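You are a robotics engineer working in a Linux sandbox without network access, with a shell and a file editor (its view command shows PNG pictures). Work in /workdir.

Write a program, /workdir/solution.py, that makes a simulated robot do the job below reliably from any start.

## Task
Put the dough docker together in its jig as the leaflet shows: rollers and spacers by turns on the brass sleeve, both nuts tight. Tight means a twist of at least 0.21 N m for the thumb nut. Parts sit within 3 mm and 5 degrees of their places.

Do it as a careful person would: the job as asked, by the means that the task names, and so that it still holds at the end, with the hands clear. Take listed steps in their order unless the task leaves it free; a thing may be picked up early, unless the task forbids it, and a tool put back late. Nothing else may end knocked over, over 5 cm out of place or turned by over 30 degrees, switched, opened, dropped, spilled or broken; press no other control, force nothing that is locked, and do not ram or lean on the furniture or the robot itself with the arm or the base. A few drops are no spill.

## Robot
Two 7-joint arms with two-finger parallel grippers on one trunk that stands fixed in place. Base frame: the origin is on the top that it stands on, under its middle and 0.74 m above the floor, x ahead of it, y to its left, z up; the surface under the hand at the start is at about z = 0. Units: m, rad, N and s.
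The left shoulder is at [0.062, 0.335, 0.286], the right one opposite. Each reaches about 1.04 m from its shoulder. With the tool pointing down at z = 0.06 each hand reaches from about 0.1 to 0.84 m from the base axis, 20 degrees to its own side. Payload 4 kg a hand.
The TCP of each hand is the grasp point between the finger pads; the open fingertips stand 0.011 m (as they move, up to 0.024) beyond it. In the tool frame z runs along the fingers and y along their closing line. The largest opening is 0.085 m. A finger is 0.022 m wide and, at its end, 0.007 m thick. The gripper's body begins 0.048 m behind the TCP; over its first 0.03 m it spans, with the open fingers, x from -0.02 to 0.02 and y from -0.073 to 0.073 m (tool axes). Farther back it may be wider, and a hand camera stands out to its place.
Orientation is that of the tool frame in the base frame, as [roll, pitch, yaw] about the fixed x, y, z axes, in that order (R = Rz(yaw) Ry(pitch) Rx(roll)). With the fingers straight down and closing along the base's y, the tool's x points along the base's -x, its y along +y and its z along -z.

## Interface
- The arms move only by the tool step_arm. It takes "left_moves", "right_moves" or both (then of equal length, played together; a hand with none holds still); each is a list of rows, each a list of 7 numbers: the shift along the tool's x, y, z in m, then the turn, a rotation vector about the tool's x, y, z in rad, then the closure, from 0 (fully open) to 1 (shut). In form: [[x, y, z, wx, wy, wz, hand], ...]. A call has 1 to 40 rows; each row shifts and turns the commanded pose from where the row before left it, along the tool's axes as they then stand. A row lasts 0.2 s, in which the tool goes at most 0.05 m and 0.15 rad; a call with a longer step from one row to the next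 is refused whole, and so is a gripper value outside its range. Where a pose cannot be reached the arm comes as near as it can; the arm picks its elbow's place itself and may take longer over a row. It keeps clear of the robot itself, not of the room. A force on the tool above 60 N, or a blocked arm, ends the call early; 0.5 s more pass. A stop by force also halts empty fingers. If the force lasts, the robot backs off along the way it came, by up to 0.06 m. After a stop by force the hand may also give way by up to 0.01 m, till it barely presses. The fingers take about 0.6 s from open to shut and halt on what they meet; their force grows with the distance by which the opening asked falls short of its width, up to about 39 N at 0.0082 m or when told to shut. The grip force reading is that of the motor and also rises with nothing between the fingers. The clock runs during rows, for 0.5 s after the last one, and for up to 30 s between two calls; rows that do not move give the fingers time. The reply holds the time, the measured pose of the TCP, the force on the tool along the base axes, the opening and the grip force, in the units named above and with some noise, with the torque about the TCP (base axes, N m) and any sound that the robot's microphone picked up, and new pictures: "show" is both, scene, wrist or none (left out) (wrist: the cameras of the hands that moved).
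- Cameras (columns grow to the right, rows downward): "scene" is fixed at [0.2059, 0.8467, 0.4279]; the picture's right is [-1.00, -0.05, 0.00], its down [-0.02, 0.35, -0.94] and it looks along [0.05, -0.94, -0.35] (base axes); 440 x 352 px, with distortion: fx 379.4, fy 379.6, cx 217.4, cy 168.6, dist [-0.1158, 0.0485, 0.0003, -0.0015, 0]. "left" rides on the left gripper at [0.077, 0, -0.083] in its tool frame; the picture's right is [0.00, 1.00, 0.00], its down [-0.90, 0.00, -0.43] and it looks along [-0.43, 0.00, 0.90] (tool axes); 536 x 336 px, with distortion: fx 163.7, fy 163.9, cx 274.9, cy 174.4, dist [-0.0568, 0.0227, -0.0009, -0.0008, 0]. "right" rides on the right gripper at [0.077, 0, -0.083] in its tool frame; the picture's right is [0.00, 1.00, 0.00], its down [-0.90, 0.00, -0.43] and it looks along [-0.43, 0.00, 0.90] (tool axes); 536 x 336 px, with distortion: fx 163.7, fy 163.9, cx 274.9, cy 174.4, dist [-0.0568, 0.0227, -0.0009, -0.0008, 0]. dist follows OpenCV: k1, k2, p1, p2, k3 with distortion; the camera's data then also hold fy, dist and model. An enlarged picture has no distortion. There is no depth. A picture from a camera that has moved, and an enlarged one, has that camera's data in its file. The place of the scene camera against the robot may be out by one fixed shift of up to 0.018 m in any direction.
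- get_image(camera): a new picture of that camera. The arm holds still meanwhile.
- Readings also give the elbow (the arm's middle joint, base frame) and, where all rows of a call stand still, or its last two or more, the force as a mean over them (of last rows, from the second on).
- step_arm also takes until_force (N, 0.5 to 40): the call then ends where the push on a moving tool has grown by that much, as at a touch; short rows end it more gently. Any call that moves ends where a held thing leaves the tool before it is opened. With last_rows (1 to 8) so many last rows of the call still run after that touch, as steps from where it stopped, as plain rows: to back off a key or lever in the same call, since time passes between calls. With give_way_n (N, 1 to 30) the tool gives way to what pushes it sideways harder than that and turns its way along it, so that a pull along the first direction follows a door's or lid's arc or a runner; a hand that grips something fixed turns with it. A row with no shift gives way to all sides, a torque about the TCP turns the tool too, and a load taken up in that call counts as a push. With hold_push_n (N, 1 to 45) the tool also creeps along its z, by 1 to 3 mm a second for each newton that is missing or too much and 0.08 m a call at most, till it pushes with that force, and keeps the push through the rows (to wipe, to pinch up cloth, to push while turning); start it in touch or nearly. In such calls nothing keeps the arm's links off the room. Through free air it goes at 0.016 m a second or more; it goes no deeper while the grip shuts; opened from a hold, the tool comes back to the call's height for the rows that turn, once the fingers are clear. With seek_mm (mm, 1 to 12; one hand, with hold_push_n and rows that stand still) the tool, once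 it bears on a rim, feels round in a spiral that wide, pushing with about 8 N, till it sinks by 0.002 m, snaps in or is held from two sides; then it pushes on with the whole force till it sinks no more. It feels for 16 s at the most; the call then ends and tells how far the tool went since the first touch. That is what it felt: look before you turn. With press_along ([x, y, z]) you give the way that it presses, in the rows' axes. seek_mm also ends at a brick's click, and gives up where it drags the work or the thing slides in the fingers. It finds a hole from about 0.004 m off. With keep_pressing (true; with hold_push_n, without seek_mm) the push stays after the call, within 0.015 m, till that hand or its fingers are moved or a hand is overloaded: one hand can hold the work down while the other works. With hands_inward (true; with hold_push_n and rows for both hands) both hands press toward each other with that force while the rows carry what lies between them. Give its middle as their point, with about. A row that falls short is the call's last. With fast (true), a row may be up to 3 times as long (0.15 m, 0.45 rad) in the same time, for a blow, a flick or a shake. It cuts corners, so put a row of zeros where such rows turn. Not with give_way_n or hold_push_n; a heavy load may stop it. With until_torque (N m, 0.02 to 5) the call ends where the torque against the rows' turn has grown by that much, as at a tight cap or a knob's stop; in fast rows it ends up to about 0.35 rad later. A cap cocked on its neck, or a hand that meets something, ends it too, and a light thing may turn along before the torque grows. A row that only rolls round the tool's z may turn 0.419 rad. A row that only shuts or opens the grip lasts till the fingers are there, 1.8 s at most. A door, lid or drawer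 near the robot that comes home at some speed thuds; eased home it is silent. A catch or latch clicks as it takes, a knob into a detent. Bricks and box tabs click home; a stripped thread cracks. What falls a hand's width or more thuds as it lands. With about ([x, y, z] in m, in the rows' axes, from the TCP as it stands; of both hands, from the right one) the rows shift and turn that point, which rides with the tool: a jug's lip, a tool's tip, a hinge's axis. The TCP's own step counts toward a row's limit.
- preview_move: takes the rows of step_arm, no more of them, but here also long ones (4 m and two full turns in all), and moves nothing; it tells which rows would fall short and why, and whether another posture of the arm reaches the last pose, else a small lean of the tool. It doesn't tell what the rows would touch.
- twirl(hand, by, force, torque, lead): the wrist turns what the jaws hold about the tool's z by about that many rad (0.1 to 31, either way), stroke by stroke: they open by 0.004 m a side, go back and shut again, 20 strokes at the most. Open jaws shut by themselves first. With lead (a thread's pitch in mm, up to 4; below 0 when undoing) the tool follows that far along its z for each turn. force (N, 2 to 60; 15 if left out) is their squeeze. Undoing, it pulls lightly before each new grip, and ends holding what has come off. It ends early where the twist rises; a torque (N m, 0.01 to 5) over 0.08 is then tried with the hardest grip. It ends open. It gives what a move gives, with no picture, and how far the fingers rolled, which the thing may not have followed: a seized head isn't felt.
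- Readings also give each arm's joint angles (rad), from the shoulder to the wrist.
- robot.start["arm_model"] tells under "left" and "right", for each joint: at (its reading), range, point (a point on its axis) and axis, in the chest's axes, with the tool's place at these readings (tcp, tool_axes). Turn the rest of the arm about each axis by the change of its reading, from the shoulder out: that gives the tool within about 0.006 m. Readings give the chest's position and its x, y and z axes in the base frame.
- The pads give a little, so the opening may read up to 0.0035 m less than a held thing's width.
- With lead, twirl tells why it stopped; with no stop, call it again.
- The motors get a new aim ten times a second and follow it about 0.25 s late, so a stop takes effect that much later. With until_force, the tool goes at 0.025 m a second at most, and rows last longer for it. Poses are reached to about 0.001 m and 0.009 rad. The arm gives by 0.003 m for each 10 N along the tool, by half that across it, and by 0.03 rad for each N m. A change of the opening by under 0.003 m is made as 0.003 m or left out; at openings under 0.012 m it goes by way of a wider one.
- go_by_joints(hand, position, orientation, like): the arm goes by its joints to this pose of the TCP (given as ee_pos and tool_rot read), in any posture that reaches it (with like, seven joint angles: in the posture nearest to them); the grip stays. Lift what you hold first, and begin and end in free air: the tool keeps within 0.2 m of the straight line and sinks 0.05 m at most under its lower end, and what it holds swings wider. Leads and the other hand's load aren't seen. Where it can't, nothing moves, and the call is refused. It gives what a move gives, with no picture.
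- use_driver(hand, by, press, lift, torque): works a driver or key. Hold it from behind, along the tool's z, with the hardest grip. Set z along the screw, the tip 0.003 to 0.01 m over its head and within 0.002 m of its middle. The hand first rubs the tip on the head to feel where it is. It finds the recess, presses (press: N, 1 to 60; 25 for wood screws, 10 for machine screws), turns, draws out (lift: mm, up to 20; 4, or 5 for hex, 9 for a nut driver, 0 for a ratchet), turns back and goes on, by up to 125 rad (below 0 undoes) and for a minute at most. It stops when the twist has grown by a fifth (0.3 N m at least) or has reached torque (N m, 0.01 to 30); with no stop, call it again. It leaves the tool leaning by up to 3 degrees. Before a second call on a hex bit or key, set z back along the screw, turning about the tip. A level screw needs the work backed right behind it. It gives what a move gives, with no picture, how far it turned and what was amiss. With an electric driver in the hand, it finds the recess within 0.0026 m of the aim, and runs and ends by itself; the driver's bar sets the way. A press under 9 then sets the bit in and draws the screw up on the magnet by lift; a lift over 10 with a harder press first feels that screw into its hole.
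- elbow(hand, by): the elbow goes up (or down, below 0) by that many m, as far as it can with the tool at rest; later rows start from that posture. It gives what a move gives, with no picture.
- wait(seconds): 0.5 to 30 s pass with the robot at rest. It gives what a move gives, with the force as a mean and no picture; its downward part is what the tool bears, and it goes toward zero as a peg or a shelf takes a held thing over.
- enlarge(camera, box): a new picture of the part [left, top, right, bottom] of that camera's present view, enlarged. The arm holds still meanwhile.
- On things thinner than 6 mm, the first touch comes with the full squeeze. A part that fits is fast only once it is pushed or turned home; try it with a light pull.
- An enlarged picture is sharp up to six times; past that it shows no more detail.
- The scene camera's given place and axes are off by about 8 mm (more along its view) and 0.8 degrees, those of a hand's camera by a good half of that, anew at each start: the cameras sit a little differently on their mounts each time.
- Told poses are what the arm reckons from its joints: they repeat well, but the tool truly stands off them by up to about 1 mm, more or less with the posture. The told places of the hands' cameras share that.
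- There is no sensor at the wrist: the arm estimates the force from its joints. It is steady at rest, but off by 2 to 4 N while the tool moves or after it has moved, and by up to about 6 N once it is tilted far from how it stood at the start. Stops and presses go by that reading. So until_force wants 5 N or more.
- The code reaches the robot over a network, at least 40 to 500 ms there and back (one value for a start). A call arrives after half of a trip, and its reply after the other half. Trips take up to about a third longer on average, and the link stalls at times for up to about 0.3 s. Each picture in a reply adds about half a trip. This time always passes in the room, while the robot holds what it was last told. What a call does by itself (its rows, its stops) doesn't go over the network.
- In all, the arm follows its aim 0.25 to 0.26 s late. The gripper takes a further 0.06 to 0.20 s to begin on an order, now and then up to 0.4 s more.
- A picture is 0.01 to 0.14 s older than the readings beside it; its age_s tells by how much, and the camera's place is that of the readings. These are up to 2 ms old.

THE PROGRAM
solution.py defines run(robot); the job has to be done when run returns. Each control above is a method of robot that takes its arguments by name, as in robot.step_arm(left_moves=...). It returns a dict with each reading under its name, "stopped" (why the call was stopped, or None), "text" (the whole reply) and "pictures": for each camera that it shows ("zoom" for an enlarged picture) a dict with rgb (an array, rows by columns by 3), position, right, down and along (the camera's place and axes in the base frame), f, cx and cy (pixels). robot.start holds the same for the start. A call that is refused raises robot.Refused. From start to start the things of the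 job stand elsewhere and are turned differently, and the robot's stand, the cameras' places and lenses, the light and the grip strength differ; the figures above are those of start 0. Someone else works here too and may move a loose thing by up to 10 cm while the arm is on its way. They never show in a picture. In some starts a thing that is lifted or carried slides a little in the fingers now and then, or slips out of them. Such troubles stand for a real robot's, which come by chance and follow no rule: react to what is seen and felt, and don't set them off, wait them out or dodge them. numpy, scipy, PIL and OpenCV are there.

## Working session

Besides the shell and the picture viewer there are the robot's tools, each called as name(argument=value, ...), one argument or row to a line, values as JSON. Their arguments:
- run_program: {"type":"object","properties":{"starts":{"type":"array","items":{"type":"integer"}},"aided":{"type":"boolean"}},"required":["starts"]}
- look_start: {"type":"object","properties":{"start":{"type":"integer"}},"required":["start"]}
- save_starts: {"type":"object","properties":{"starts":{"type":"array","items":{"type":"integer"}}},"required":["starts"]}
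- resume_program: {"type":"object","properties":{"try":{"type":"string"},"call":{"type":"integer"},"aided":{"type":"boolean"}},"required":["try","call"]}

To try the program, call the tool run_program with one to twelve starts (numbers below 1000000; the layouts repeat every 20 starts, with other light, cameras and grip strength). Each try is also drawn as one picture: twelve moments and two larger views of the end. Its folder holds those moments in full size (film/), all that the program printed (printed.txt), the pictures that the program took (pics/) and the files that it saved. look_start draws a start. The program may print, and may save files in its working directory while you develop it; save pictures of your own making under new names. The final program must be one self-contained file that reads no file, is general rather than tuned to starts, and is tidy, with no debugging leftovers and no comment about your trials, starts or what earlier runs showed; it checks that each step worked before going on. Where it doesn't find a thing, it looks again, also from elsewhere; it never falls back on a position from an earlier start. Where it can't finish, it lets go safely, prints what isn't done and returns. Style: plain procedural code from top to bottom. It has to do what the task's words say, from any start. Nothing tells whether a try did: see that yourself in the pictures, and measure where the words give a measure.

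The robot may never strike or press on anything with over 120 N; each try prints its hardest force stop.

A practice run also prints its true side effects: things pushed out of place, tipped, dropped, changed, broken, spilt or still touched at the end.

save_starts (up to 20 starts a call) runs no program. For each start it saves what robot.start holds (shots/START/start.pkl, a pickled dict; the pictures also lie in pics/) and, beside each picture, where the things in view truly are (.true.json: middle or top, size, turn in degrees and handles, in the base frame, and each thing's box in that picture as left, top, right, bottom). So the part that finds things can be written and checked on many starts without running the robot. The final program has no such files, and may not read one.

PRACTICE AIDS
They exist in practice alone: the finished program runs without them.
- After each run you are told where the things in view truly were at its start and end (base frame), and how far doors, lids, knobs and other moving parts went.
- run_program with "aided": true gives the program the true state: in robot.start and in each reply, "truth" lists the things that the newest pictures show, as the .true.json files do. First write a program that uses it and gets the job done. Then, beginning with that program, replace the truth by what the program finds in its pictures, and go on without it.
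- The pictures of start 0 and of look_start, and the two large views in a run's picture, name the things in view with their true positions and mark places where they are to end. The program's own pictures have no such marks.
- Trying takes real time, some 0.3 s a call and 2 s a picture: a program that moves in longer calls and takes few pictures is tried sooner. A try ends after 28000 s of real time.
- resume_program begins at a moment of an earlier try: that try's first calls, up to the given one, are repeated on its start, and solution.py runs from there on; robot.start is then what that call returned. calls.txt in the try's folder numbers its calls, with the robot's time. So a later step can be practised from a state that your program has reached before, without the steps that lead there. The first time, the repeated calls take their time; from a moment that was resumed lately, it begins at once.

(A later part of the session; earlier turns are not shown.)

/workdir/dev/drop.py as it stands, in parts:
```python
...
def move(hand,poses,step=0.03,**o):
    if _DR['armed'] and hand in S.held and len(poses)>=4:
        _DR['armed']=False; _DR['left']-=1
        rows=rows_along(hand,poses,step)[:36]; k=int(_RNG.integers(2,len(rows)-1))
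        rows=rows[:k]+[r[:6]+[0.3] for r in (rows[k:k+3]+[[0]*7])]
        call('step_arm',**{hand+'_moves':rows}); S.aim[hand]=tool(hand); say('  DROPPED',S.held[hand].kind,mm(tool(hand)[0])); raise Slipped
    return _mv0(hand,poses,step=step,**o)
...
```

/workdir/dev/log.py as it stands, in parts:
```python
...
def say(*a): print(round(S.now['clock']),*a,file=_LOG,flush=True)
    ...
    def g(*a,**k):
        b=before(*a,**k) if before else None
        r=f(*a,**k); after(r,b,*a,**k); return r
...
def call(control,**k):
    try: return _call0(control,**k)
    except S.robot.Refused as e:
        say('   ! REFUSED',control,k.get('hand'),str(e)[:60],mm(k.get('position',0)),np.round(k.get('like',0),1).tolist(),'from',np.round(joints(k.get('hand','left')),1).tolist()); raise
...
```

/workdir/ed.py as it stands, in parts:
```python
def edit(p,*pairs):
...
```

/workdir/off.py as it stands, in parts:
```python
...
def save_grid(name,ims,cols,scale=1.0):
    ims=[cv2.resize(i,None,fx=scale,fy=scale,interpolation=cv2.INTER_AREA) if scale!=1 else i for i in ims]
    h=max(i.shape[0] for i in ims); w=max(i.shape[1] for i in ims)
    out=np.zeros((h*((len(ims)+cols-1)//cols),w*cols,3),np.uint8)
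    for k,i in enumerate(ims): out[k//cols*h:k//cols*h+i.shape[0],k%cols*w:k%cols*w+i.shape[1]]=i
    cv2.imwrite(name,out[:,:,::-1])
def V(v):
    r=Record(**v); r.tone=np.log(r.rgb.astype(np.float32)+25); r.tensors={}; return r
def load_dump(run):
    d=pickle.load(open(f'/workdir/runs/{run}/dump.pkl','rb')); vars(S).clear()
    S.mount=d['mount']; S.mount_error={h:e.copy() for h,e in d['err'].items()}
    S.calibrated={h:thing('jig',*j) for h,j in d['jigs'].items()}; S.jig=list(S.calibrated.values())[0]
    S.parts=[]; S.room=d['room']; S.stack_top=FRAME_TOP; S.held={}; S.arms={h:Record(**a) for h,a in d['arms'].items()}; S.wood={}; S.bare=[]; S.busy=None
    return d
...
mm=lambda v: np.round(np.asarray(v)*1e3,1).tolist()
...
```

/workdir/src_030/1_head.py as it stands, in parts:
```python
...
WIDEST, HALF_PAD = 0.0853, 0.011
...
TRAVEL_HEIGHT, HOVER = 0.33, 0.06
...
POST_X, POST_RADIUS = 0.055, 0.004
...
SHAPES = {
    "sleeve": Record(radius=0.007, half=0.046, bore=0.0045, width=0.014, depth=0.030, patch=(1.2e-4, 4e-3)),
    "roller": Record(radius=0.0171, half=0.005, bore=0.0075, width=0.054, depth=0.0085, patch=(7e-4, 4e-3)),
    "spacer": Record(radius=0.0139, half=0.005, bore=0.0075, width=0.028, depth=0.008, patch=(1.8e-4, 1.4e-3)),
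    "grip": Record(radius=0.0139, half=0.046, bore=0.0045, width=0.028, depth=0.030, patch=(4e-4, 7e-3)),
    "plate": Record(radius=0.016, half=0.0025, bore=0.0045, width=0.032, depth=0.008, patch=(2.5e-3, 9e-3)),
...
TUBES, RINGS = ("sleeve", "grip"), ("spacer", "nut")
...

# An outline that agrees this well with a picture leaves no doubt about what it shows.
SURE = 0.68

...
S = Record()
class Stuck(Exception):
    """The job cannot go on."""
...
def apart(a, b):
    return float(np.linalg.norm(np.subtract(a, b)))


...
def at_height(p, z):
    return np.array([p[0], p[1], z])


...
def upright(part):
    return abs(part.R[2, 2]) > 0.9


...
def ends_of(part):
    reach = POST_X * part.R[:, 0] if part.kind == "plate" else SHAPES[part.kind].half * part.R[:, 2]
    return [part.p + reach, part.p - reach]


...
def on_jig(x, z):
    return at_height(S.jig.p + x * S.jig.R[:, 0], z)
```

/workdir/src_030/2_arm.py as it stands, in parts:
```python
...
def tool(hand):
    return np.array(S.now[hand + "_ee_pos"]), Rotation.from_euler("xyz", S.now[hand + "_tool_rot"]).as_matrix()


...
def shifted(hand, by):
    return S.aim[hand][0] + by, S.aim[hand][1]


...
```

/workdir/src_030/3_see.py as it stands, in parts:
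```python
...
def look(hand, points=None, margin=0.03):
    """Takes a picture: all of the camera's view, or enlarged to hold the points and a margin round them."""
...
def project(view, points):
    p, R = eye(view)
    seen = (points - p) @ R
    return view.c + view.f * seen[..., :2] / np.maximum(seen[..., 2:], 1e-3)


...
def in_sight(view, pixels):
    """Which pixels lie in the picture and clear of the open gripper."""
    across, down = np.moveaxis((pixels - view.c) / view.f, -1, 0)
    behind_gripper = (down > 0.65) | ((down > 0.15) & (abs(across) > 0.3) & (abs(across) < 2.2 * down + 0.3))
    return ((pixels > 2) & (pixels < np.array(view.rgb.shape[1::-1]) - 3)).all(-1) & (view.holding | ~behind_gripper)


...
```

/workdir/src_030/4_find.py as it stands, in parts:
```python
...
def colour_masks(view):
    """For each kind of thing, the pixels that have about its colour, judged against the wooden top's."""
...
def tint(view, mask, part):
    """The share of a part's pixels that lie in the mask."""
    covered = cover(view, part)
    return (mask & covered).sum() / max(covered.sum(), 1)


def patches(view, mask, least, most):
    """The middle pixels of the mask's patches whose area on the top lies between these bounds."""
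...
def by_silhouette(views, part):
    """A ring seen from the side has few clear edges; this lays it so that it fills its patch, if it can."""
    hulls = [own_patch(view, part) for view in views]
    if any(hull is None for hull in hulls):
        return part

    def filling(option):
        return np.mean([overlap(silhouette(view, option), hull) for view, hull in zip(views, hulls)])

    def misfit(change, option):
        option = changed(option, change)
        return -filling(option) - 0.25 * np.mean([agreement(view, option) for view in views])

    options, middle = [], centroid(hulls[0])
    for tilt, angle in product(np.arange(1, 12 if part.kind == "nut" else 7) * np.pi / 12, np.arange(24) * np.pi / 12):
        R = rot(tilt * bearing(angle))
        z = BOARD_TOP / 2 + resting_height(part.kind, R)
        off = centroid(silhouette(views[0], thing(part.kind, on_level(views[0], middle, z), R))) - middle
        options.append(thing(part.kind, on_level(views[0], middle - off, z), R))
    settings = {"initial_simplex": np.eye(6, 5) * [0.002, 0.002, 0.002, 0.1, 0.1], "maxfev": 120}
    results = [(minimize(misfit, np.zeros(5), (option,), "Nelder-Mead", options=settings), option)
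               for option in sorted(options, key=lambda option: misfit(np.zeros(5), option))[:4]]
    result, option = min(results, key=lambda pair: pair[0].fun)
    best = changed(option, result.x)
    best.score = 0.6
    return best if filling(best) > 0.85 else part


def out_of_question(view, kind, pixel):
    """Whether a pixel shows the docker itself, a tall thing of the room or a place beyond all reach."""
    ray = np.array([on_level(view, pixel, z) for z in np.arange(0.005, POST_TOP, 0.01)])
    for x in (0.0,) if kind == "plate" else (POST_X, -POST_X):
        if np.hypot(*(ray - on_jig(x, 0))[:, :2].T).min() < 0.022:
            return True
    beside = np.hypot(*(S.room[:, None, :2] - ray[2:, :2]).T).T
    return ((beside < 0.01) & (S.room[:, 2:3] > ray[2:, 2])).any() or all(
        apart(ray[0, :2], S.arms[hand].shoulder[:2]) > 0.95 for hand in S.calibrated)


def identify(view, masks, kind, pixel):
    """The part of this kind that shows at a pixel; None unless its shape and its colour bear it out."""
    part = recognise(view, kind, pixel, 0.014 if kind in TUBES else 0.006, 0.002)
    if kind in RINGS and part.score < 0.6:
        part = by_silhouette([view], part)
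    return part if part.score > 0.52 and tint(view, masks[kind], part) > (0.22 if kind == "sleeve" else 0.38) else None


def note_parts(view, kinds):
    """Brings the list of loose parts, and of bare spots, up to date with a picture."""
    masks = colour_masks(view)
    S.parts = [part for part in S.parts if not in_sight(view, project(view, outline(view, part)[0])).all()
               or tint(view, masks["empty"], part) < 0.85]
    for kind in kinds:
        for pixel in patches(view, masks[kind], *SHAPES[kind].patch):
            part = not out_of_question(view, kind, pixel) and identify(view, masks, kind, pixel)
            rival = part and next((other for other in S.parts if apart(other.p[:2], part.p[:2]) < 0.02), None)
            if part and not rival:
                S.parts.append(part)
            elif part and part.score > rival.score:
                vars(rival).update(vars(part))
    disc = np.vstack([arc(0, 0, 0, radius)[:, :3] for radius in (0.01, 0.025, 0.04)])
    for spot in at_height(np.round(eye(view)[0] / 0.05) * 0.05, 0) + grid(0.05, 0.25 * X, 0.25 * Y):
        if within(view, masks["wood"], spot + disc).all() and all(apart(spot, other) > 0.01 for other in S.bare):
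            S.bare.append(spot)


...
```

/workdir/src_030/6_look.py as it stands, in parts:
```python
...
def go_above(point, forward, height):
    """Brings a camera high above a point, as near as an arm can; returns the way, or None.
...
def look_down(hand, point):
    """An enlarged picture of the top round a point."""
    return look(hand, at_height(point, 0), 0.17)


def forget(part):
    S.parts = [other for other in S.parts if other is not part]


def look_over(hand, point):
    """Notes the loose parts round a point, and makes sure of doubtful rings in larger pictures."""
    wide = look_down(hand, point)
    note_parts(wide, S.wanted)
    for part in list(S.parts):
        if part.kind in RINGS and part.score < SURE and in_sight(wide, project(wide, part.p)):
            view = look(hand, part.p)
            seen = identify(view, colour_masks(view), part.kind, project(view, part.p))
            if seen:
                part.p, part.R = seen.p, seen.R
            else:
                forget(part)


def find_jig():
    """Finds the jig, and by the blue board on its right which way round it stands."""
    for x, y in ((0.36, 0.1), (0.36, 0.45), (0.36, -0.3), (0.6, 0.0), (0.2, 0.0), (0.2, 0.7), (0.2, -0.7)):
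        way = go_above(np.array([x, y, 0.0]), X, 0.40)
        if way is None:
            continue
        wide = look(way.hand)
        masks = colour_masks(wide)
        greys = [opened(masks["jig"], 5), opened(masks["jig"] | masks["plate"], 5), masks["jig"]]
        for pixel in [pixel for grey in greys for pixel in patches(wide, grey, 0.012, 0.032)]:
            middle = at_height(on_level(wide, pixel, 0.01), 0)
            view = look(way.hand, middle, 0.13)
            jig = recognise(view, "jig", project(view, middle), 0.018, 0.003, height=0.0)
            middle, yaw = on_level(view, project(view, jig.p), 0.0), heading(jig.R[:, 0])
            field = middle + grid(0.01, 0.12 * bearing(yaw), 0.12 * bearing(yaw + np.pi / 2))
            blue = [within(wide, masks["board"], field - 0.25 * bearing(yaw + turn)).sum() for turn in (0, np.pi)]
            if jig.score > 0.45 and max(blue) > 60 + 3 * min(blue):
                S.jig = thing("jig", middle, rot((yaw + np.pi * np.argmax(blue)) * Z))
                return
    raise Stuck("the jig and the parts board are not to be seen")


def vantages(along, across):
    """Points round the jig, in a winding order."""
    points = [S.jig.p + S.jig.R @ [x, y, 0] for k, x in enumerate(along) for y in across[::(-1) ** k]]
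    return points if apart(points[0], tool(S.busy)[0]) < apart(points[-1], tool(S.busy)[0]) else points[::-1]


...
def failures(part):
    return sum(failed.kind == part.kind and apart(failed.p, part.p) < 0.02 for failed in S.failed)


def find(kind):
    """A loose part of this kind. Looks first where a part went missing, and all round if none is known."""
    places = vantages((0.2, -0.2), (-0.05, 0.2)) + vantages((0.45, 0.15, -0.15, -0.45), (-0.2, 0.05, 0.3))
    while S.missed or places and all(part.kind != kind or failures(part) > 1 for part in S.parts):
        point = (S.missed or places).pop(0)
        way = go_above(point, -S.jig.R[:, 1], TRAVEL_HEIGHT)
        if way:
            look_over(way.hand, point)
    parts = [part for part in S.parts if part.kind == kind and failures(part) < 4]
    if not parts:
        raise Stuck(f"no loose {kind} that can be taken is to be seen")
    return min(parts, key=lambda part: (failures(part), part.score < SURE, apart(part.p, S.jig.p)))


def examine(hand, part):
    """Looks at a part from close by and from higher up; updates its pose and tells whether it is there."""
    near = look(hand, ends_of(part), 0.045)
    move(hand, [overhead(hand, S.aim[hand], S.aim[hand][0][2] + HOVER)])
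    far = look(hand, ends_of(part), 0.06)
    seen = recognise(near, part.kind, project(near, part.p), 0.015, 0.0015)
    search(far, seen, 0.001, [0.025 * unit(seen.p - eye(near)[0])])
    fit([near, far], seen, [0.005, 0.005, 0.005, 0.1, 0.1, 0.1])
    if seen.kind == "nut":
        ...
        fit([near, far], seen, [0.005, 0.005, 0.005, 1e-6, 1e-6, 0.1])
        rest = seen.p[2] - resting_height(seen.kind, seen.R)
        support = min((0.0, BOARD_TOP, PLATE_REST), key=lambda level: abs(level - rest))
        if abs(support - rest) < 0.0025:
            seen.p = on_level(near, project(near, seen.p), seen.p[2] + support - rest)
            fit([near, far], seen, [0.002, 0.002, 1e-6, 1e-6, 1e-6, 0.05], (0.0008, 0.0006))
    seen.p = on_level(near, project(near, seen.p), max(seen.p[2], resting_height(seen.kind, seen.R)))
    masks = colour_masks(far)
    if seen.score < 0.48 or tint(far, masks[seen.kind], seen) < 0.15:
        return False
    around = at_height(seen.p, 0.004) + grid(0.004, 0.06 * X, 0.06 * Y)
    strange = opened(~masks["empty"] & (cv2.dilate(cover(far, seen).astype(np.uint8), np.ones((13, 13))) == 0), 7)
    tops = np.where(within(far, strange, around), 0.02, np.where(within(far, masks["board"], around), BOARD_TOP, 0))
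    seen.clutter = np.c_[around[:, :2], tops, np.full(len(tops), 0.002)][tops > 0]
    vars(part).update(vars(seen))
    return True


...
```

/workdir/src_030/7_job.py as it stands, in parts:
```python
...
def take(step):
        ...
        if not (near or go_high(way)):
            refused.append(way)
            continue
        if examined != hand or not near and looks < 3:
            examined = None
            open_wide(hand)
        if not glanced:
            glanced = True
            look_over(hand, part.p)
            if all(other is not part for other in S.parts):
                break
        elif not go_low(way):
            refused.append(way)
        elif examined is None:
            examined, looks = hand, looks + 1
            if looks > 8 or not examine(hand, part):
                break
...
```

View /tmp/g.png

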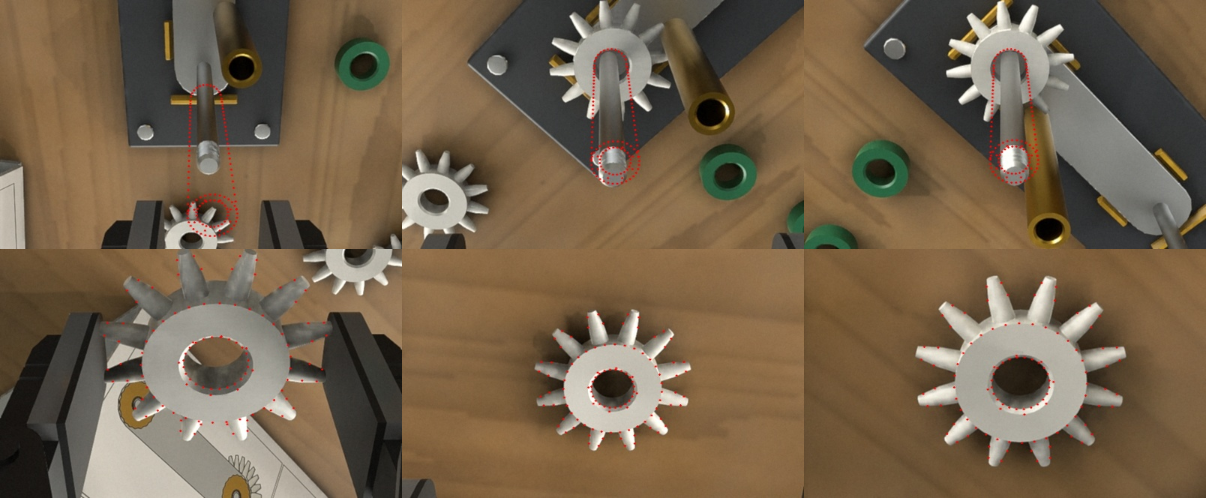

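```bash
cd /workdir
cat > _a.py <<'E'
from off import *
d=load_dump('030_start80'); P=np.array([.298,-.085,.063]); ims=[]
for v in d['tiles'][d['ntiles']:][:4]:
    v=V(v); px=project(v,P)
    if not in_sight(v,px): continue
    m=colour_masks(v); 
    tone = cv2.GaussianBlur(np.log(v.rgb.astype(np.float32) + 8), (0, 0), 0.8); blue=tone[...,2]-tone[...,1]-S.wood[v.hand][2]
    br=blue<-.22
    for name,mask in (('sleeve',m['sleeve']),('brass',br)):
        for p in patches(v,mask,*SHAPES['sleeve'].patch):
            if apart(p,px)<40: t=identify(v,m,'sleeve',p); print(name,p.round(),out_of_question(v,'sleeve',p),t and (mm(t.p),round(t.score,2),upright(t)))
    M=np.array([[1.5,0,130-1.5*px[0]],[0,1.5,130-1.5*px[1]]])
    ims+=[cv2.warpAffine(x,M,(260,260)) for x in (v.rgb,np.dstack([m['sleeve']*120,br*255,br*0]).astype(np.uint8))]
save_grid('/tmp/g.png',ims,4)
E
python3 _a.py
```

```text
sleeve [248. 227.] True ([302.6, -84.2, 47.9], 0.74, np.True_)
brass [244. 226.] False ([302.7, -84.2, 47.7], 0.74, np.True_)
```

View /tmp/g.png

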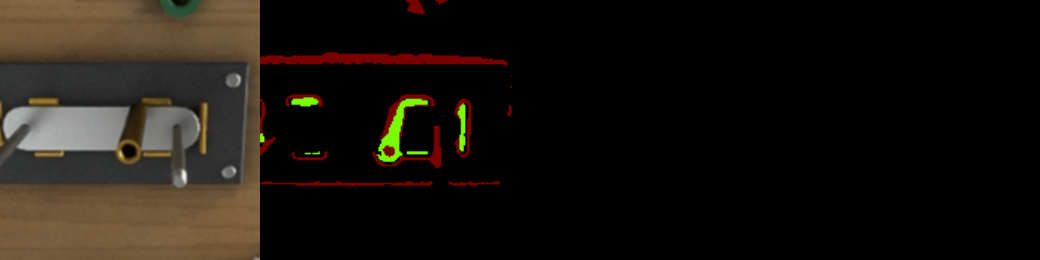

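```bash
cd /workdir && python3 - <<'E'
from ed import edit
edit('src/4_find.py',
('.T).min() < 0.022:','.T).min() < 0.016:'),
('''            rival = part and next((other for other in S.parts if apart(other.p[:2], part.p[:2]) < 0.02), None)
            if part and not rival:
                S.parts.append(part)
            elif part and part.score > rival.score:
                vars(rival).update(vars(part))
''','''            if part:
                enter(part)
'''),
('''def note_parts(view, kinds):''','''def forget(part):
    S.parts = [other for other in S.parts if other is not part]


def enter(part):
    """Puts a part on the list of loose parts, unless a likelier one is listed at its place."""
    rival = next((other for other in S.parts if apart(other.p[:2], part.p[:2]) < 0.02), None)
    if rival and rival.score >= part.score:
        return
    if rival and rival.kind == part.kind:
        vars(rival).update(vars(part))
    else:
        forget(rival)
        S.parts.append(part)


def note_parts(view, kinds):'''))
edit('src/6_look.py',
(('def forget(part):','def find_jig():'),'''def look_over(hand, point, kind):
    """Notes the loose parts round a point, and makes sure of doubtful ones of this kind in larger pictures."""
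    wide = look_down(hand, point)
    note_parts(wide, S.wanted)
    for part in list(S.parts):
        if part.kind == kind and part.score < SURE and in_sight(wide, project(wide, part.p)):
            view = look(hand, ends_of(part))
            seen = identify(view, colour_masks(view), kind, project(view, part.p))
            if seen and seen.score >= LIKELY:
                part.p, part.R, part.score = seen.p, seen.R, max(seen.score, SURE)
            else:
                forget(part)


'''),
(('def find(kind):','def examine('),'''def find(kind):
    """A loose part of this kind. Looks first where a part went missing, and all round if none is known for sure."""
    places = sorted((at_height(part.p, 0) for part in S.parts if part.kind == kind), key=lambda p: apart(p, S.jig.p))
    places += vantages((0.2, -0.2), (-0.05, 0.2)) + vantages((0.45, 0.15, -0.15, -0.45), (-0.2, 0.05, 0.3))
    while S.missed or places and all(part.kind != kind or part.score < SURE or failures(part) > 1 for part in S.parts):
        point = (S.missed or places).pop(0)
        way = go_above(point, -S.jig.R[:, 1], TRAVEL_HEIGHT)
        if way:
            look_over(way.hand, point, kind)
    parts = [part for part in S.parts if part.kind == kind and failures(part) < 4]
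    if not parts:
        raise Stuck(f"no loose {kind} that can be taken is to be seen")
    return min(parts, key=lambda part: (part.score < SURE, failures(part), apart(part.p, S.jig.p)))


'''),
('''    if seen.score < 0.48 or tint(far, masks[seen.kind], seen) < 0.15:
''','''    mounted = min(apart(seen.p[:2], on_jig(x, 0)[:2]) for x in (POST_X, -POST_X)) < 0.01
    if mounted or seen.score < 0.48 or tint(far, masks[seen.kind], seen) < 0.15:
'''),
('''    seen.clutter = np.c_[''','''    seen.score = max(seen.score, SURE)
    seen.clutter = np.c_['''))
edit('src/4_find.py',('    best.score = 0.6\n','    best.score = LIKELY\n'),('if kind in RINGS and part.score < 0.6:','if kind in RINGS and part.score < LIKELY:'))
edit('src/1_head.py',('''# An outline that agrees this well with a picture leaves no doubt about what it shows.
SURE = 0.68''','''# How well an outline agrees with a picture of the thing itself.
LIKELY, SURE = 0.6, 0.68'''))
edit('src/7_job.py',('look_over(hand, part.p)','look_over(hand, part.p, part.kind)'))
E
cat > _a.py <<'E'
from off import *
out={}
for r in sorted(glob.glob('runs/022*'))[::2]+['runs/030_start82']:
    d=load_dump(os.path.basename(r))
    for views,kind,b,p,R in d['examine']:
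        if kind in('roller','spacer') and len(out.get(kind,[]))>14: continue
        v=V(views[1]); t=identify(v,colour_masks(v),kind,project(v,p)); out.setdefault(kind,[]).append(t and round(float(t.score),2))
for k,v in out.items(): print(k,v)
E
python3 _a.py
cat > dev/neardrop.py <<'E'
# practice only: a short job in which every part is dropped beside its post
_RNG=np.random.default_rng(); _DR=dict(left=0); DROPS=2
_mh0=measure_in_hand
def measure_in_hand(hand):
    if _DR['left']>0 and tool(hand)[0][2]>0.12 and apart(tool(hand)[0][:2],S.jig.p[:2])<0.13:
        _DR['left']-=1
        move(hand,[shifted(hand,np.r_[_RNG.normal(0,0.012,2),0.006])])
        call('step_arm',**{hand+'_moves':[[0]*6+[max(0.0,0.85-SHAPES[S.held[hand].kind].width/WIDEST)]]*4}); say('  DROPPED',S.held[hand].kind,mm(tool(hand)[0]-S.jig.p)); raise Slipped
    return _mh0(hand)
_po=put_on
def put_on(step):
    _DR['left']=DROPS
    return _po(step)
_lf=leaflet
def leaflet(): s=_lf(); return s[:3]+s[10:13]
def screw_on(hand,step,above): raise Stuck('test over')
E
./build.sh dev/log.py dev/neardrop.py
```

```text
sleeve [0.8, 0.88, 0.87, 0.92, 0.92, 0.82, 0.92]
roller [0.88, 0.87, 0.88, 0.82, 0.84, 0.88, 0.86, 0.89, 0.89, 0.86, 0.88, 0.89, 0.89, 0.82, 0.84]
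spacer [0.92, 0.94, 0.93, 0.91, 0.91, 0.92, 0.93, 0.91, 0.89, 0.91, 0.92, 0.91, 0.92, 0.91, 0.93]
grip [0.7, 0.61, 0.74, 0.83, 0.76, 0.87]
plate [0.87, 0.88, 0.88, 0.88, 0.9, 0.86, 0.9]
nut [0.8, 0.81, 0.75, None, 0.68, 0.69, 0.77, 0.77, 0.78, 0.8, 0.84, 0.83, 0.82, 0.75, 0.79, 0.78, 0.76, 0.82, 0.82, 0.76, 0.79, 0.78]
1716 lines
```

```bash
cd /workdir && ls && wc -l src/*.py solution.py && cat build.sh && cat dev/neardrop.py
```

```text
_a.py
_e.py
_m.py
_n.py
a.png
brief.sh
build.sh
cal1.npy
col.py
det.py
dev
dims.py
ed.py
geo.py
lay.py
lib0.py
m.png
mkresume.py
mont.py
mouth.py
off.py
pics
rimbuild.sh
runs
shots
show.sh
solution.py
src
src_022
src_030
start0
t1.py
t2.py
v
   149 src/1_head.py
   239 src/2_arm.py
   255 src/3_see.py
   233 src/4_find.py
   217 src/5_plan.py
   244 src/6_look.py
   263 src/7_job.py
  1716 solution.py
  3316 total
#!/bin/bash
cd /workdir; python3 - "$@" <<'P'
import glob,sys
t='\n\n\n'.join(open(f).read().strip('\n') for f in sorted(glob.glob('src/*.py'))+sys.argv[1:])+'\n'
open('solution.py','w').write(t); compile(t,'solution.py','exec'); print(t.count('\n'),'lines')
P
# practice only: a short job in which every part is dropped beside its post
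_RNG=np.random.default_rng(); _DR=dict(left=0); DROPS=2
_mh0=measure_in_hand
def measure_in_hand(hand):
    if _DR['left']>0 and tool(hand)[0][2]>0.12 and apart(tool(hand)[0][:2],S.jig.p[:2])<0.13:
        _DR['left']-=1
        move(hand,[shifted(hand,np.r_[_RNG.normal(0,0.012,2),0.006])])
        call('step_arm',**{hand+'_moves':[[0]*6+[max(0.0,0.85-SHAPES[S.held[hand].kind].width/WIDEST)]]*4}); say('  DROPPED',S.held[hand].kind,mm(tool(hand)[0]-S.jig.p)); raise Slipped
    return _mh0(hand)
_po=put_on
def put_on(step):
    _DR['left']=DROPS
    return _po(step)
_lf=leaflet
def leaflet(): s=_lf(); return s[:3]+s[10:13]
def screw_on(hand,step,above): raise Stuck('test over')
```

```bash
cd /workdir && cat src/1_head.py src/2_arm.py
```

```text
"""Puts the dough docker together in its jig, in the order of the leaflet.

The hand cameras find the jig, the parts and what stands in the way, and are calibrated on the jig.
Each part is looked at before it is taken, measured in the fingers, threaded on under a force limit
and looked at again in its place. Lengths are in metres, angles in radians; a pose is (place, axes).
"""
from contextlib import suppress
from itertools import product
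from types import SimpleNamespace as Record

import cv2
import numpy as np
from scipy.optimize import minimize
from scipy.spatial import cKDTree
from scipy.spatial.transform import Rotation

X, Y, Z = np.eye(3)
DOWN = np.diag([-1.0, 1.0, -1.0])
HANDS = ("right", "left")

# The robot.
UPPER_ARM, FOREARM, WRIST_TO_TCP = 0.4208, 0.3143, 0.3095
WIDEST, HALF_PAD = 0.0853, 0.011
CAMERA_SEAT = np.array([0.0767, 0.0, -0.0832])
TRAVEL_HEIGHT, HOVER = 0.33, 0.06

# The frame in its jig. The jig's x runs from the wooden grip's post to the rollers' post.
POST_X, POST_RADIUS = 0.055, 0.004
BOARD_TOP, FRAME_TOP, SLEEVE_TOP, PLATE_TOP, POST_TOP = 0.008, 0.017, 0.109, 0.114, 0.126

# The nuts need 0.21 N m; more is asked of the wrist, whose reading of the twist is rough.
THREAD_PITCH_MM, SNUG, TIGHT = 1.25, 0.33, 0.42

# The parts, each about its own z: radius, half its height, radius of the bore, width between the pads,
# how far below its top the fingertips go, and the least and most area of its patch in a picture.
SHAPES = {
    "sleeve": Record(radius=0.007, half=0.046, bore=0.0045, width=0.014, depth=0.030, patch=(1.2e-4, 4e-3)),
    "roller": Record(radius=0.0171, half=0.005, bore=0.0075, width=0.054, depth=0.0085, patch=(7e-4, 4e-3)),
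    "spacer": Record(radius=0.0139, half=0.005, bore=0.0075, width=0.028, depth=0.008, patch=(1.8e-4, 1.4e-3)),
    "grip": Record(radius=0.0139, half=0.046, bore=0.0045, width=0.028, depth=0.030, patch=(4e-4, 7e-3)),
    "plate": Record(radius=0.016, half=0.0025, bore=0.0045, width=0.032, depth=0.008, patch=(2.5e-3, 9e-3)),
    "nut": Record(radius=0.0145, half=0.005, bore=0.0042, width=0.030, depth=0.0095, patch=(2e-4, 1.6e-3)),
}
TUBES, RINGS = ("sleeve", "grip"), ("spacer", "nut")
PIN_STEP, PIN_REACH = np.pi / 6, 0.028
CHAMFER, PLATE_REST = 0.001, 0.018
RIDGE, COLLAR, COLLAR_RADIUS = 0.0005, 0.004, 0.0085

# How well an outline agrees with a picture of the thing itself.
LIKELY, SURE = 0.6, 0.68

# What the program knows at any moment; begin() fills it.
S = Record()


class Stuck(Exception):
    """The job cannot go on."""


class Slipped(Exception):
    """A part has left the fingers."""


# ---------------------------------------------------------------- geometry

def unit(v):
    return v / np.linalg.norm(v, axis=-1, keepdims=True)


def apart(a, b):
    return float(np.linalg.norm(np.subtract(a, b)))


def rot(vector):
    return cv2.Rodrigues(np.asarray(vector, float))[0]


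def turn_between(R0, R1):
    """The rotation vector from R0 to R1, in the axes of R0."""
    return Rotation.from_matrix(R0.T @ R1).as_rotvec()


def swing(a, b):
    """The least rotation that lays direction a on direction b."""
    across = np.cross(a, b)
    return rot(across / (np.linalg.norm(across) + 1e-12) * np.arctan2(np.linalg.norm(across), a @ b))


def heading(v):
    return np.arctan2(v[1], v[0])


def bearing(angle):
    return np.array([np.cos(angle), np.sin(angle), 0.0])


def wrapped(angle, period=2 * np.pi):
    return (angle + period / 2) % period - period / 2


def at_height(p, z):
    return np.array([p[0], p[1], z])


def grid(step, *reaches):
    """Shifts a step apart that go either way along each of these vectors, as far as it is long."""
    counts = [round(np.linalg.norm(reach) / step) for reach in reaches]
    return np.array(list(product(*[np.linspace(-1, 1, 2 * count + 1) for count in counts]))) @ np.array(reaches)


def thing(kind, p, R=np.eye(3)):
    return Record(kind=kind, p=np.array(p, float), R=np.array(R), score=0.0, clutter=np.zeros((0, 4)))


def upright(part):
    return abs(part.R[2, 2]) > 0.9


def underside(kind):
    """How far a part reaches below its middle; the nut has a collar under its knurled head."""
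    return SHAPES[kind].half + (COLLAR if kind == "nut" else 0.0)


def resting_height(kind, R):
    """How high a part's middle is above what it rests on."""
    shape, up = SHAPES[kind], R[2, 2]
    return max(shape.half * abs(up) + shape.radius * np.hypot(R[0, 2], R[1, 2]), underside(kind) * up)


def changed(part, by):
    """The part shifted by the first three numbers, and tilted about x and y by the other two."""
    return thing(part.kind, part.p + by[:3], rot([*by[3:], 0.0]) @ part.R)


def turned_over(part):
    return thing(part.kind, part.p, part.R @ rot(np.pi * Y))


def ends_of(part):
    reach = POST_X * part.R[:, 0] if part.kind == "plate" else SHAPES[part.kind].half * part.R[:, 2]
    return [part.p + reach, part.p - reach]


def in_base(held, pose):
    return thing(held.kind, pose[0] + pose[1] @ held.p, pose[1] @ held.R)


def on_jig(x, z):
    return at_height(S.jig.p + x * S.jig.R[:, 0], z)
# ---------------------------------------------------------------- the arms

def call(control, **arguments):
    reply = getattr(S.robot, control)(**arguments)
    S.now.update(reply)
    return reply


def tool(hand):
    return np.array(S.now[hand + "_ee_pos"]), Rotation.from_euler("xyz", S.now[hand + "_tool_rot"]).as_matrix()


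def joints(hand):
    return np.array(S.now[hand + "_joint angles"])


def opening(hand):
    return S.now[hand + "_gripper_width"]


def fingertip(width):
    """How far the fingertips stand beyond the TCP; they swing on a link."""
    return np.sqrt(0.05715 ** 2 - (width / 2 - 0.0049) ** 2) - 0.032


def read_arm(hand):
    """The shoulder's place, the joints' senses and the tool's axes with all joints at zero."""
    model = S.robot.start["arm_model"][hand]
    R, senses = np.eye(3), []
    for angle, axis in zip(model["at"], np.array(model["axis"])):
        senses.append(np.sign((R @ axis).sum()))
        R = R @ rot(-angle * axis)
    shoulder = at_height(model["point"][0], model["point"][1][2]) + S.robot.start["chest position"]
    return Record(shoulder=shoulder, senses=np.array(senses), axes=R @ np.array(model["tool_axes"]).T,
                  limits=np.array(model["range"]), roll=np.sign(np.dot(model["axis"][6], model["tool_axes"][2])))


def zyz(R):
    return np.array([np.arctan2(R[1, 2], R[0, 2]), np.arccos(np.clip(R[2, 2], -1, 1)), np.arctan2(R[2, 1], -R[2, 0])])


def posture(hand, pose, swivel=0.0, like=None):
    """Joint angles, elbow and wrist for a pose, with the elbow up; None if the arm cannot take it.

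    Shoulder and wrist can each be set in two ways; the one nearer to like, or to a plain posture, is taken.
    """
    arm, (p, R) = S.arms[hand], pose
    wrist = p - WRIST_TO_TCP * R[:, 2]
    span = apart(wrist, arm.shoulder)
    if not 0.255 < span < 0.724:
        return None
    out = (wrist - arm.shoulder) / span
    hinge = rot(swivel * out) @ unit(np.array([-out[1], out[0], 0.0]))
    lift = np.arccos((UPPER_ARM ** 2 + span ** 2 - FOREARM ** 2) / (2 * UPPER_ARM * span))
    bend = np.arccos((span ** 2 - UPPER_ARM ** 2 - FOREARM ** 2) / (2 * UPPER_ARM * FOREARM))
    along = rot(-lift * hinge) @ out
    upper = np.c_[np.cross(hinge, along), hinge, along]
    angles = np.r_[zyz(upper), bend, zyz((upper @ rot(bend * Y)).T @ R @ arm.axes.T)]
    like = np.array([heading(out), 0.5, 0, bend, 0, 1.5, 0]) if like is None else like.angles * arm.senses
    for group, compared in ((slice(0, 3), 3), (slice(4, 7), 2)):
        twins = angles[group], wrapped(angles[group] * [1, -1, 1] + [np.pi, 0, np.pi])
        angles[group] = min(twins, key=lambda twin: apart(twin[:compared], like[group][:compared]))
    angles *= arm.senses
    room = np.minimum(angles - arm.limits[:, 0], arm.limits[:, 1] - angles)
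    if room[[0, 1, 2, 4, 6]].min() < 0.15 or room[5] < 0.06 or abs(angles[5]) < 0.2:
        return None
    return Record(angles=angles, elbow=arm.shoulder + UPPER_ARM * along, wrist=wrist, span=span)


def pose_of(hand, angles):
    """The tool's pose in a posture."""
    arm = S.arms[hand]
    q = angles * arm.senses
    upper = Rotation.from_euler("ZYZ", q[:3]).as_matrix()
    fore = upper @ rot(q[3] * Y)
    R = fore @ Rotation.from_euler("ZYZ", q[4:]).as_matrix() @ arm.axes
    return arm.shoulder + UPPER_ARM * upper[:, 2] + FOREARM * fore[:, 2] + WRIST_TO_TCP * R[:, 2], R


def rows_along(hand, poses, step):
    """The rows of step_arm that lead from the commanded pose through these poses."""
    (p, R), rows = S.aim[hand], []
    closure = float(np.clip(1 - S.asked[hand] / WIDEST, 0, 1))
    for p1, R1 in poses:
        turn = turn_between(R, R1)
        count = int(np.ceil(max(apart(p, p1) / step, np.linalg.norm(turn) / 0.1, 1)))
        for k in range(count):
            rows.append([*((R @ rot(turn * k / count)).T @ (p1 - p) / count), *(turn / count), closure])
        p, R = p1, R1
    return np.array(rows).tolist()


def holding(hand, kind):
    """Whether the fingers stand as far apart as such a part is wide."""
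    return abs(opening(hand) - SHAPES[kind].width + 0.001) < 0.0055


def check_hold(hand):
    if hand in S.held and ("left the tool" in (S.now["stopped"] or "") or not holding(hand, S.held[hand].kind)):
        raise Slipped


def move(hand, poses, step=0.03, **options):
    """Moves on straight lines through the poses and comes to rest; tells whether the tool got there."""
    rows = rows_along(hand, poses + poses[-1:], step)
    for first in range(0, len(rows), 40):
        stopped = call("step_arm", **{hand + "_moves": rows[first:first + 40]}, **options)["stopped"]
        if stopped:
            break
    p, R = tool(hand)
    arrived = not stopped and apart(p, poses[-1][0]) < 0.003 and np.linalg.norm(turn_between(R, poses[-1][1])) < 0.03
    S.aim[hand] = (poses[-1][0] + 0.2 * (p - poses[-1][0]), poses[-1][1]) if arrived else (p, R)
    check_hold(hand)
    return arrived


def shifted(hand, by):
    return S.aim[hand][0] + by, S.aim[hand][1]


def would_arrive(hand, poses):
    return "fall short" not in S.robot.preview_move(**{hand + "_moves": rows_along(hand, poses, 0.1)})["text"]


def set_fingers(hand, width):
    S.asked[hand] = width
    call("step_arm", **{hand + "_moves": rows_along(hand, [S.aim[hand]] * 3, 1.0)})


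def swing_to(hand, pose, angles, halvings=2):
    """Goes by the joints from one high pose to another, in stages if need be; tells whether the tool got there."""
    try:
        call("go_by_joints", hand=hand, position=pose[0].tolist(), like=angles.tolist(),
             orientation=Rotation.from_matrix(pose[1]).as_euler("xyz").tolist())
    except S.robot.Refused:
        between = (joints(hand) + angles) / 2
        halfway = pose_of(hand, between)
        halfway = overhead(hand, halfway, 0.38 + WRIST_TO_TCP * max(0.0, halfway[1][2, 2] + 0.2))
        return halvings > 0 and swing_to(hand, halfway, between, halvings - 1) and swing_to(hand, pose, angles, halvings - 1)
    arrived = not S.now["stopped"] and apart(tool(hand)[0], pose[0]) < 0.003
    S.aim[hand] = pose if arrived else tool(hand)
    check_hold(hand)
    return arrived


def overhead(hand, pose, height):
    """The pose at this height above the given one, drawn in as far as the arm's reach needs."""
    p, R = at_height(pose[0], max(height, pose[0][2])), pose[1]
    out = p - WRIST_TO_TCP * R[:, 2] - S.arms[hand].shoulder
    level = np.hypot(out[0], out[1])
    return p - at_height(out, 0) * max(0.0, 1 - np.sqrt(0.70 ** 2 - out[2] ** 2) / level), R


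def other_hand(hand):
    return HANDS[1 - HANDS.index(hand)]


def travel_height(kind=None):
    return TRAVEL_HEIGHT + (0.04 if kind in TUBES else 0.0)


def rise(hand):
    """Lifts the hand, straight up at first, to the height at which it travels; tells whether it is up there."""
    height = travel_height(S.held[hand].kind if hand in S.held else None)
    for attempt in range(4):
        if tool(hand)[0][2] > height - 0.015:
            break
        p, R = S.aim[hand]
        if attempt:
            unwind = -0.15 * joints(hand)[6] * S.arms[hand].roll
            inward = 0.03 * unit(at_height(S.arms[hand].shoulder - S.arms[other_hand(hand)].shoulder, 0)) * (p[2] > 0.22)
            straighter = swing(R[:, 2], unit(R[:, 2] - Z * (p[2] > 0.12)))
            move(hand, [(p + inward, straighter @ R @ rot(unwind * Z))])
        low = overhead(hand, S.aim[hand], min(p[2] + HOVER, height))
        move(hand, [low, overhead(hand, low, height)])
    return tool(hand)[0][2] > height - 0.015


def park(hand, places):
    """Puts the hand high up beside its own shoulder; farther out if the other hand is at a place near that."""
    shoulder = S.arms[hand].shoulder
    crowded = any(apart(place[:2], shoulder[:2]) < 0.3 for place in places)
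    angle, reach, height = (1.0, 0.50, 0.38) if crowded else (1.15, 0.36, 0.42)
    place = at_height(shoulder + reach * bearing(angle * np.sign(shoulder[1])), height)
    if apart(tool(hand)[0], place) > 0.02 and rise(hand):
        poses = [(place, rot(yaw * Z) @ DOWN) for yaw in np.arange(0, 2 * np.pi, 0.3)]
        options = [(pose, bent.angles) for pose in poses for bent in [posture(hand, pose)] if bent]
        for pose, angles in sorted(options, key=lambda option: apart(option[1], joints(hand)))[::6]:
            if swing_to(hand, pose, angles):
                return


def close_by(way):
    """Whether the tool is low and near enough to go straight to the first pose of a planned way."""
    off = S.aim[way.hand][0] - way.poses[0][0]
    return (way.hand == S.busy and np.hypot(off[0], off[1]) < 0.045 and -0.045 < off[2] < 0.07
            and apart(way.angles[1], joints(way.hand)) < 0.9)


def go_high(way):
    """Goes to the top of a planned way; tells whether the tool got there."""
    hand = way.hand
    park(other_hand(hand), [way.top[0], tool(hand)[0]])
    S.busy, S.jig = hand, S.calibrated.get(hand, S.jig)
    there = apart(S.aim[hand][0], way.top[0]) < 0.02 and apart(way.angles[0], joints(hand)) < 0.15
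    return there or rise(hand) and swing_to(hand, way.top, way.angles[0])


def go_low(way):
    """Goes on to the first low pose of a planned way, if the arm can follow all of the way."""
    lead = [] if close_by(way) else [overhead(way.hand, way.poses[0], way.poses[0][0][2] + HOVER)]
    return would_arrive(way.hand, lead + way.poses) and move(way.hand, lead + way.poses[:1])


def carry_across(way):
    """Carries the held part to the first pose of a planned way just above the posts, if that is clear."""
    hand, (p0, R0), (p1, R1) = way.hand, S.aim[way.hand], way.poses[0]
    turn, height = turn_between(R0, R1), max(p1[2] + 0.022, 0.19)
    if np.linalg.norm(turn) > 2.3 or abs(way.angles[1] - joints(hand))[4:].max() > 2.4:
        return False
    level = [(at_height(p0 + k * (p1 - p0), height), R0 @ rot(k * turn)) for k in np.linspace(0, 1, 15)]
    balls = np.vstack([*hand_hull(way.width), np.c_[ends_of(S.held[hand]), [PIN_REACH] * 2]])
    poses = [level[0], level[0], level[-1], level[-1]]
    awkward = sum(posture(hand, pose) is None for pose in level)
    return (awkward < 5 and min(gap(balls, pose, tall_things()) for pose in level) > 0.006
            and would_arrive(hand, poses + way.poses) and move(hand, poses + way.poses[:1]))


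def go(plan):
    """Goes to the first low pose of the best open way that plan gives; returns that way, or None."""
    refused = []
    while len(refused) < 6:
        way = plan(refused)
        if way is None or way.hand in S.held and not close_by(way) and carry_across(way):
            return way
        if (close_by(way) or go_high(way)) and go_low(way):
            return way
        refused.append(way)
    return None
```

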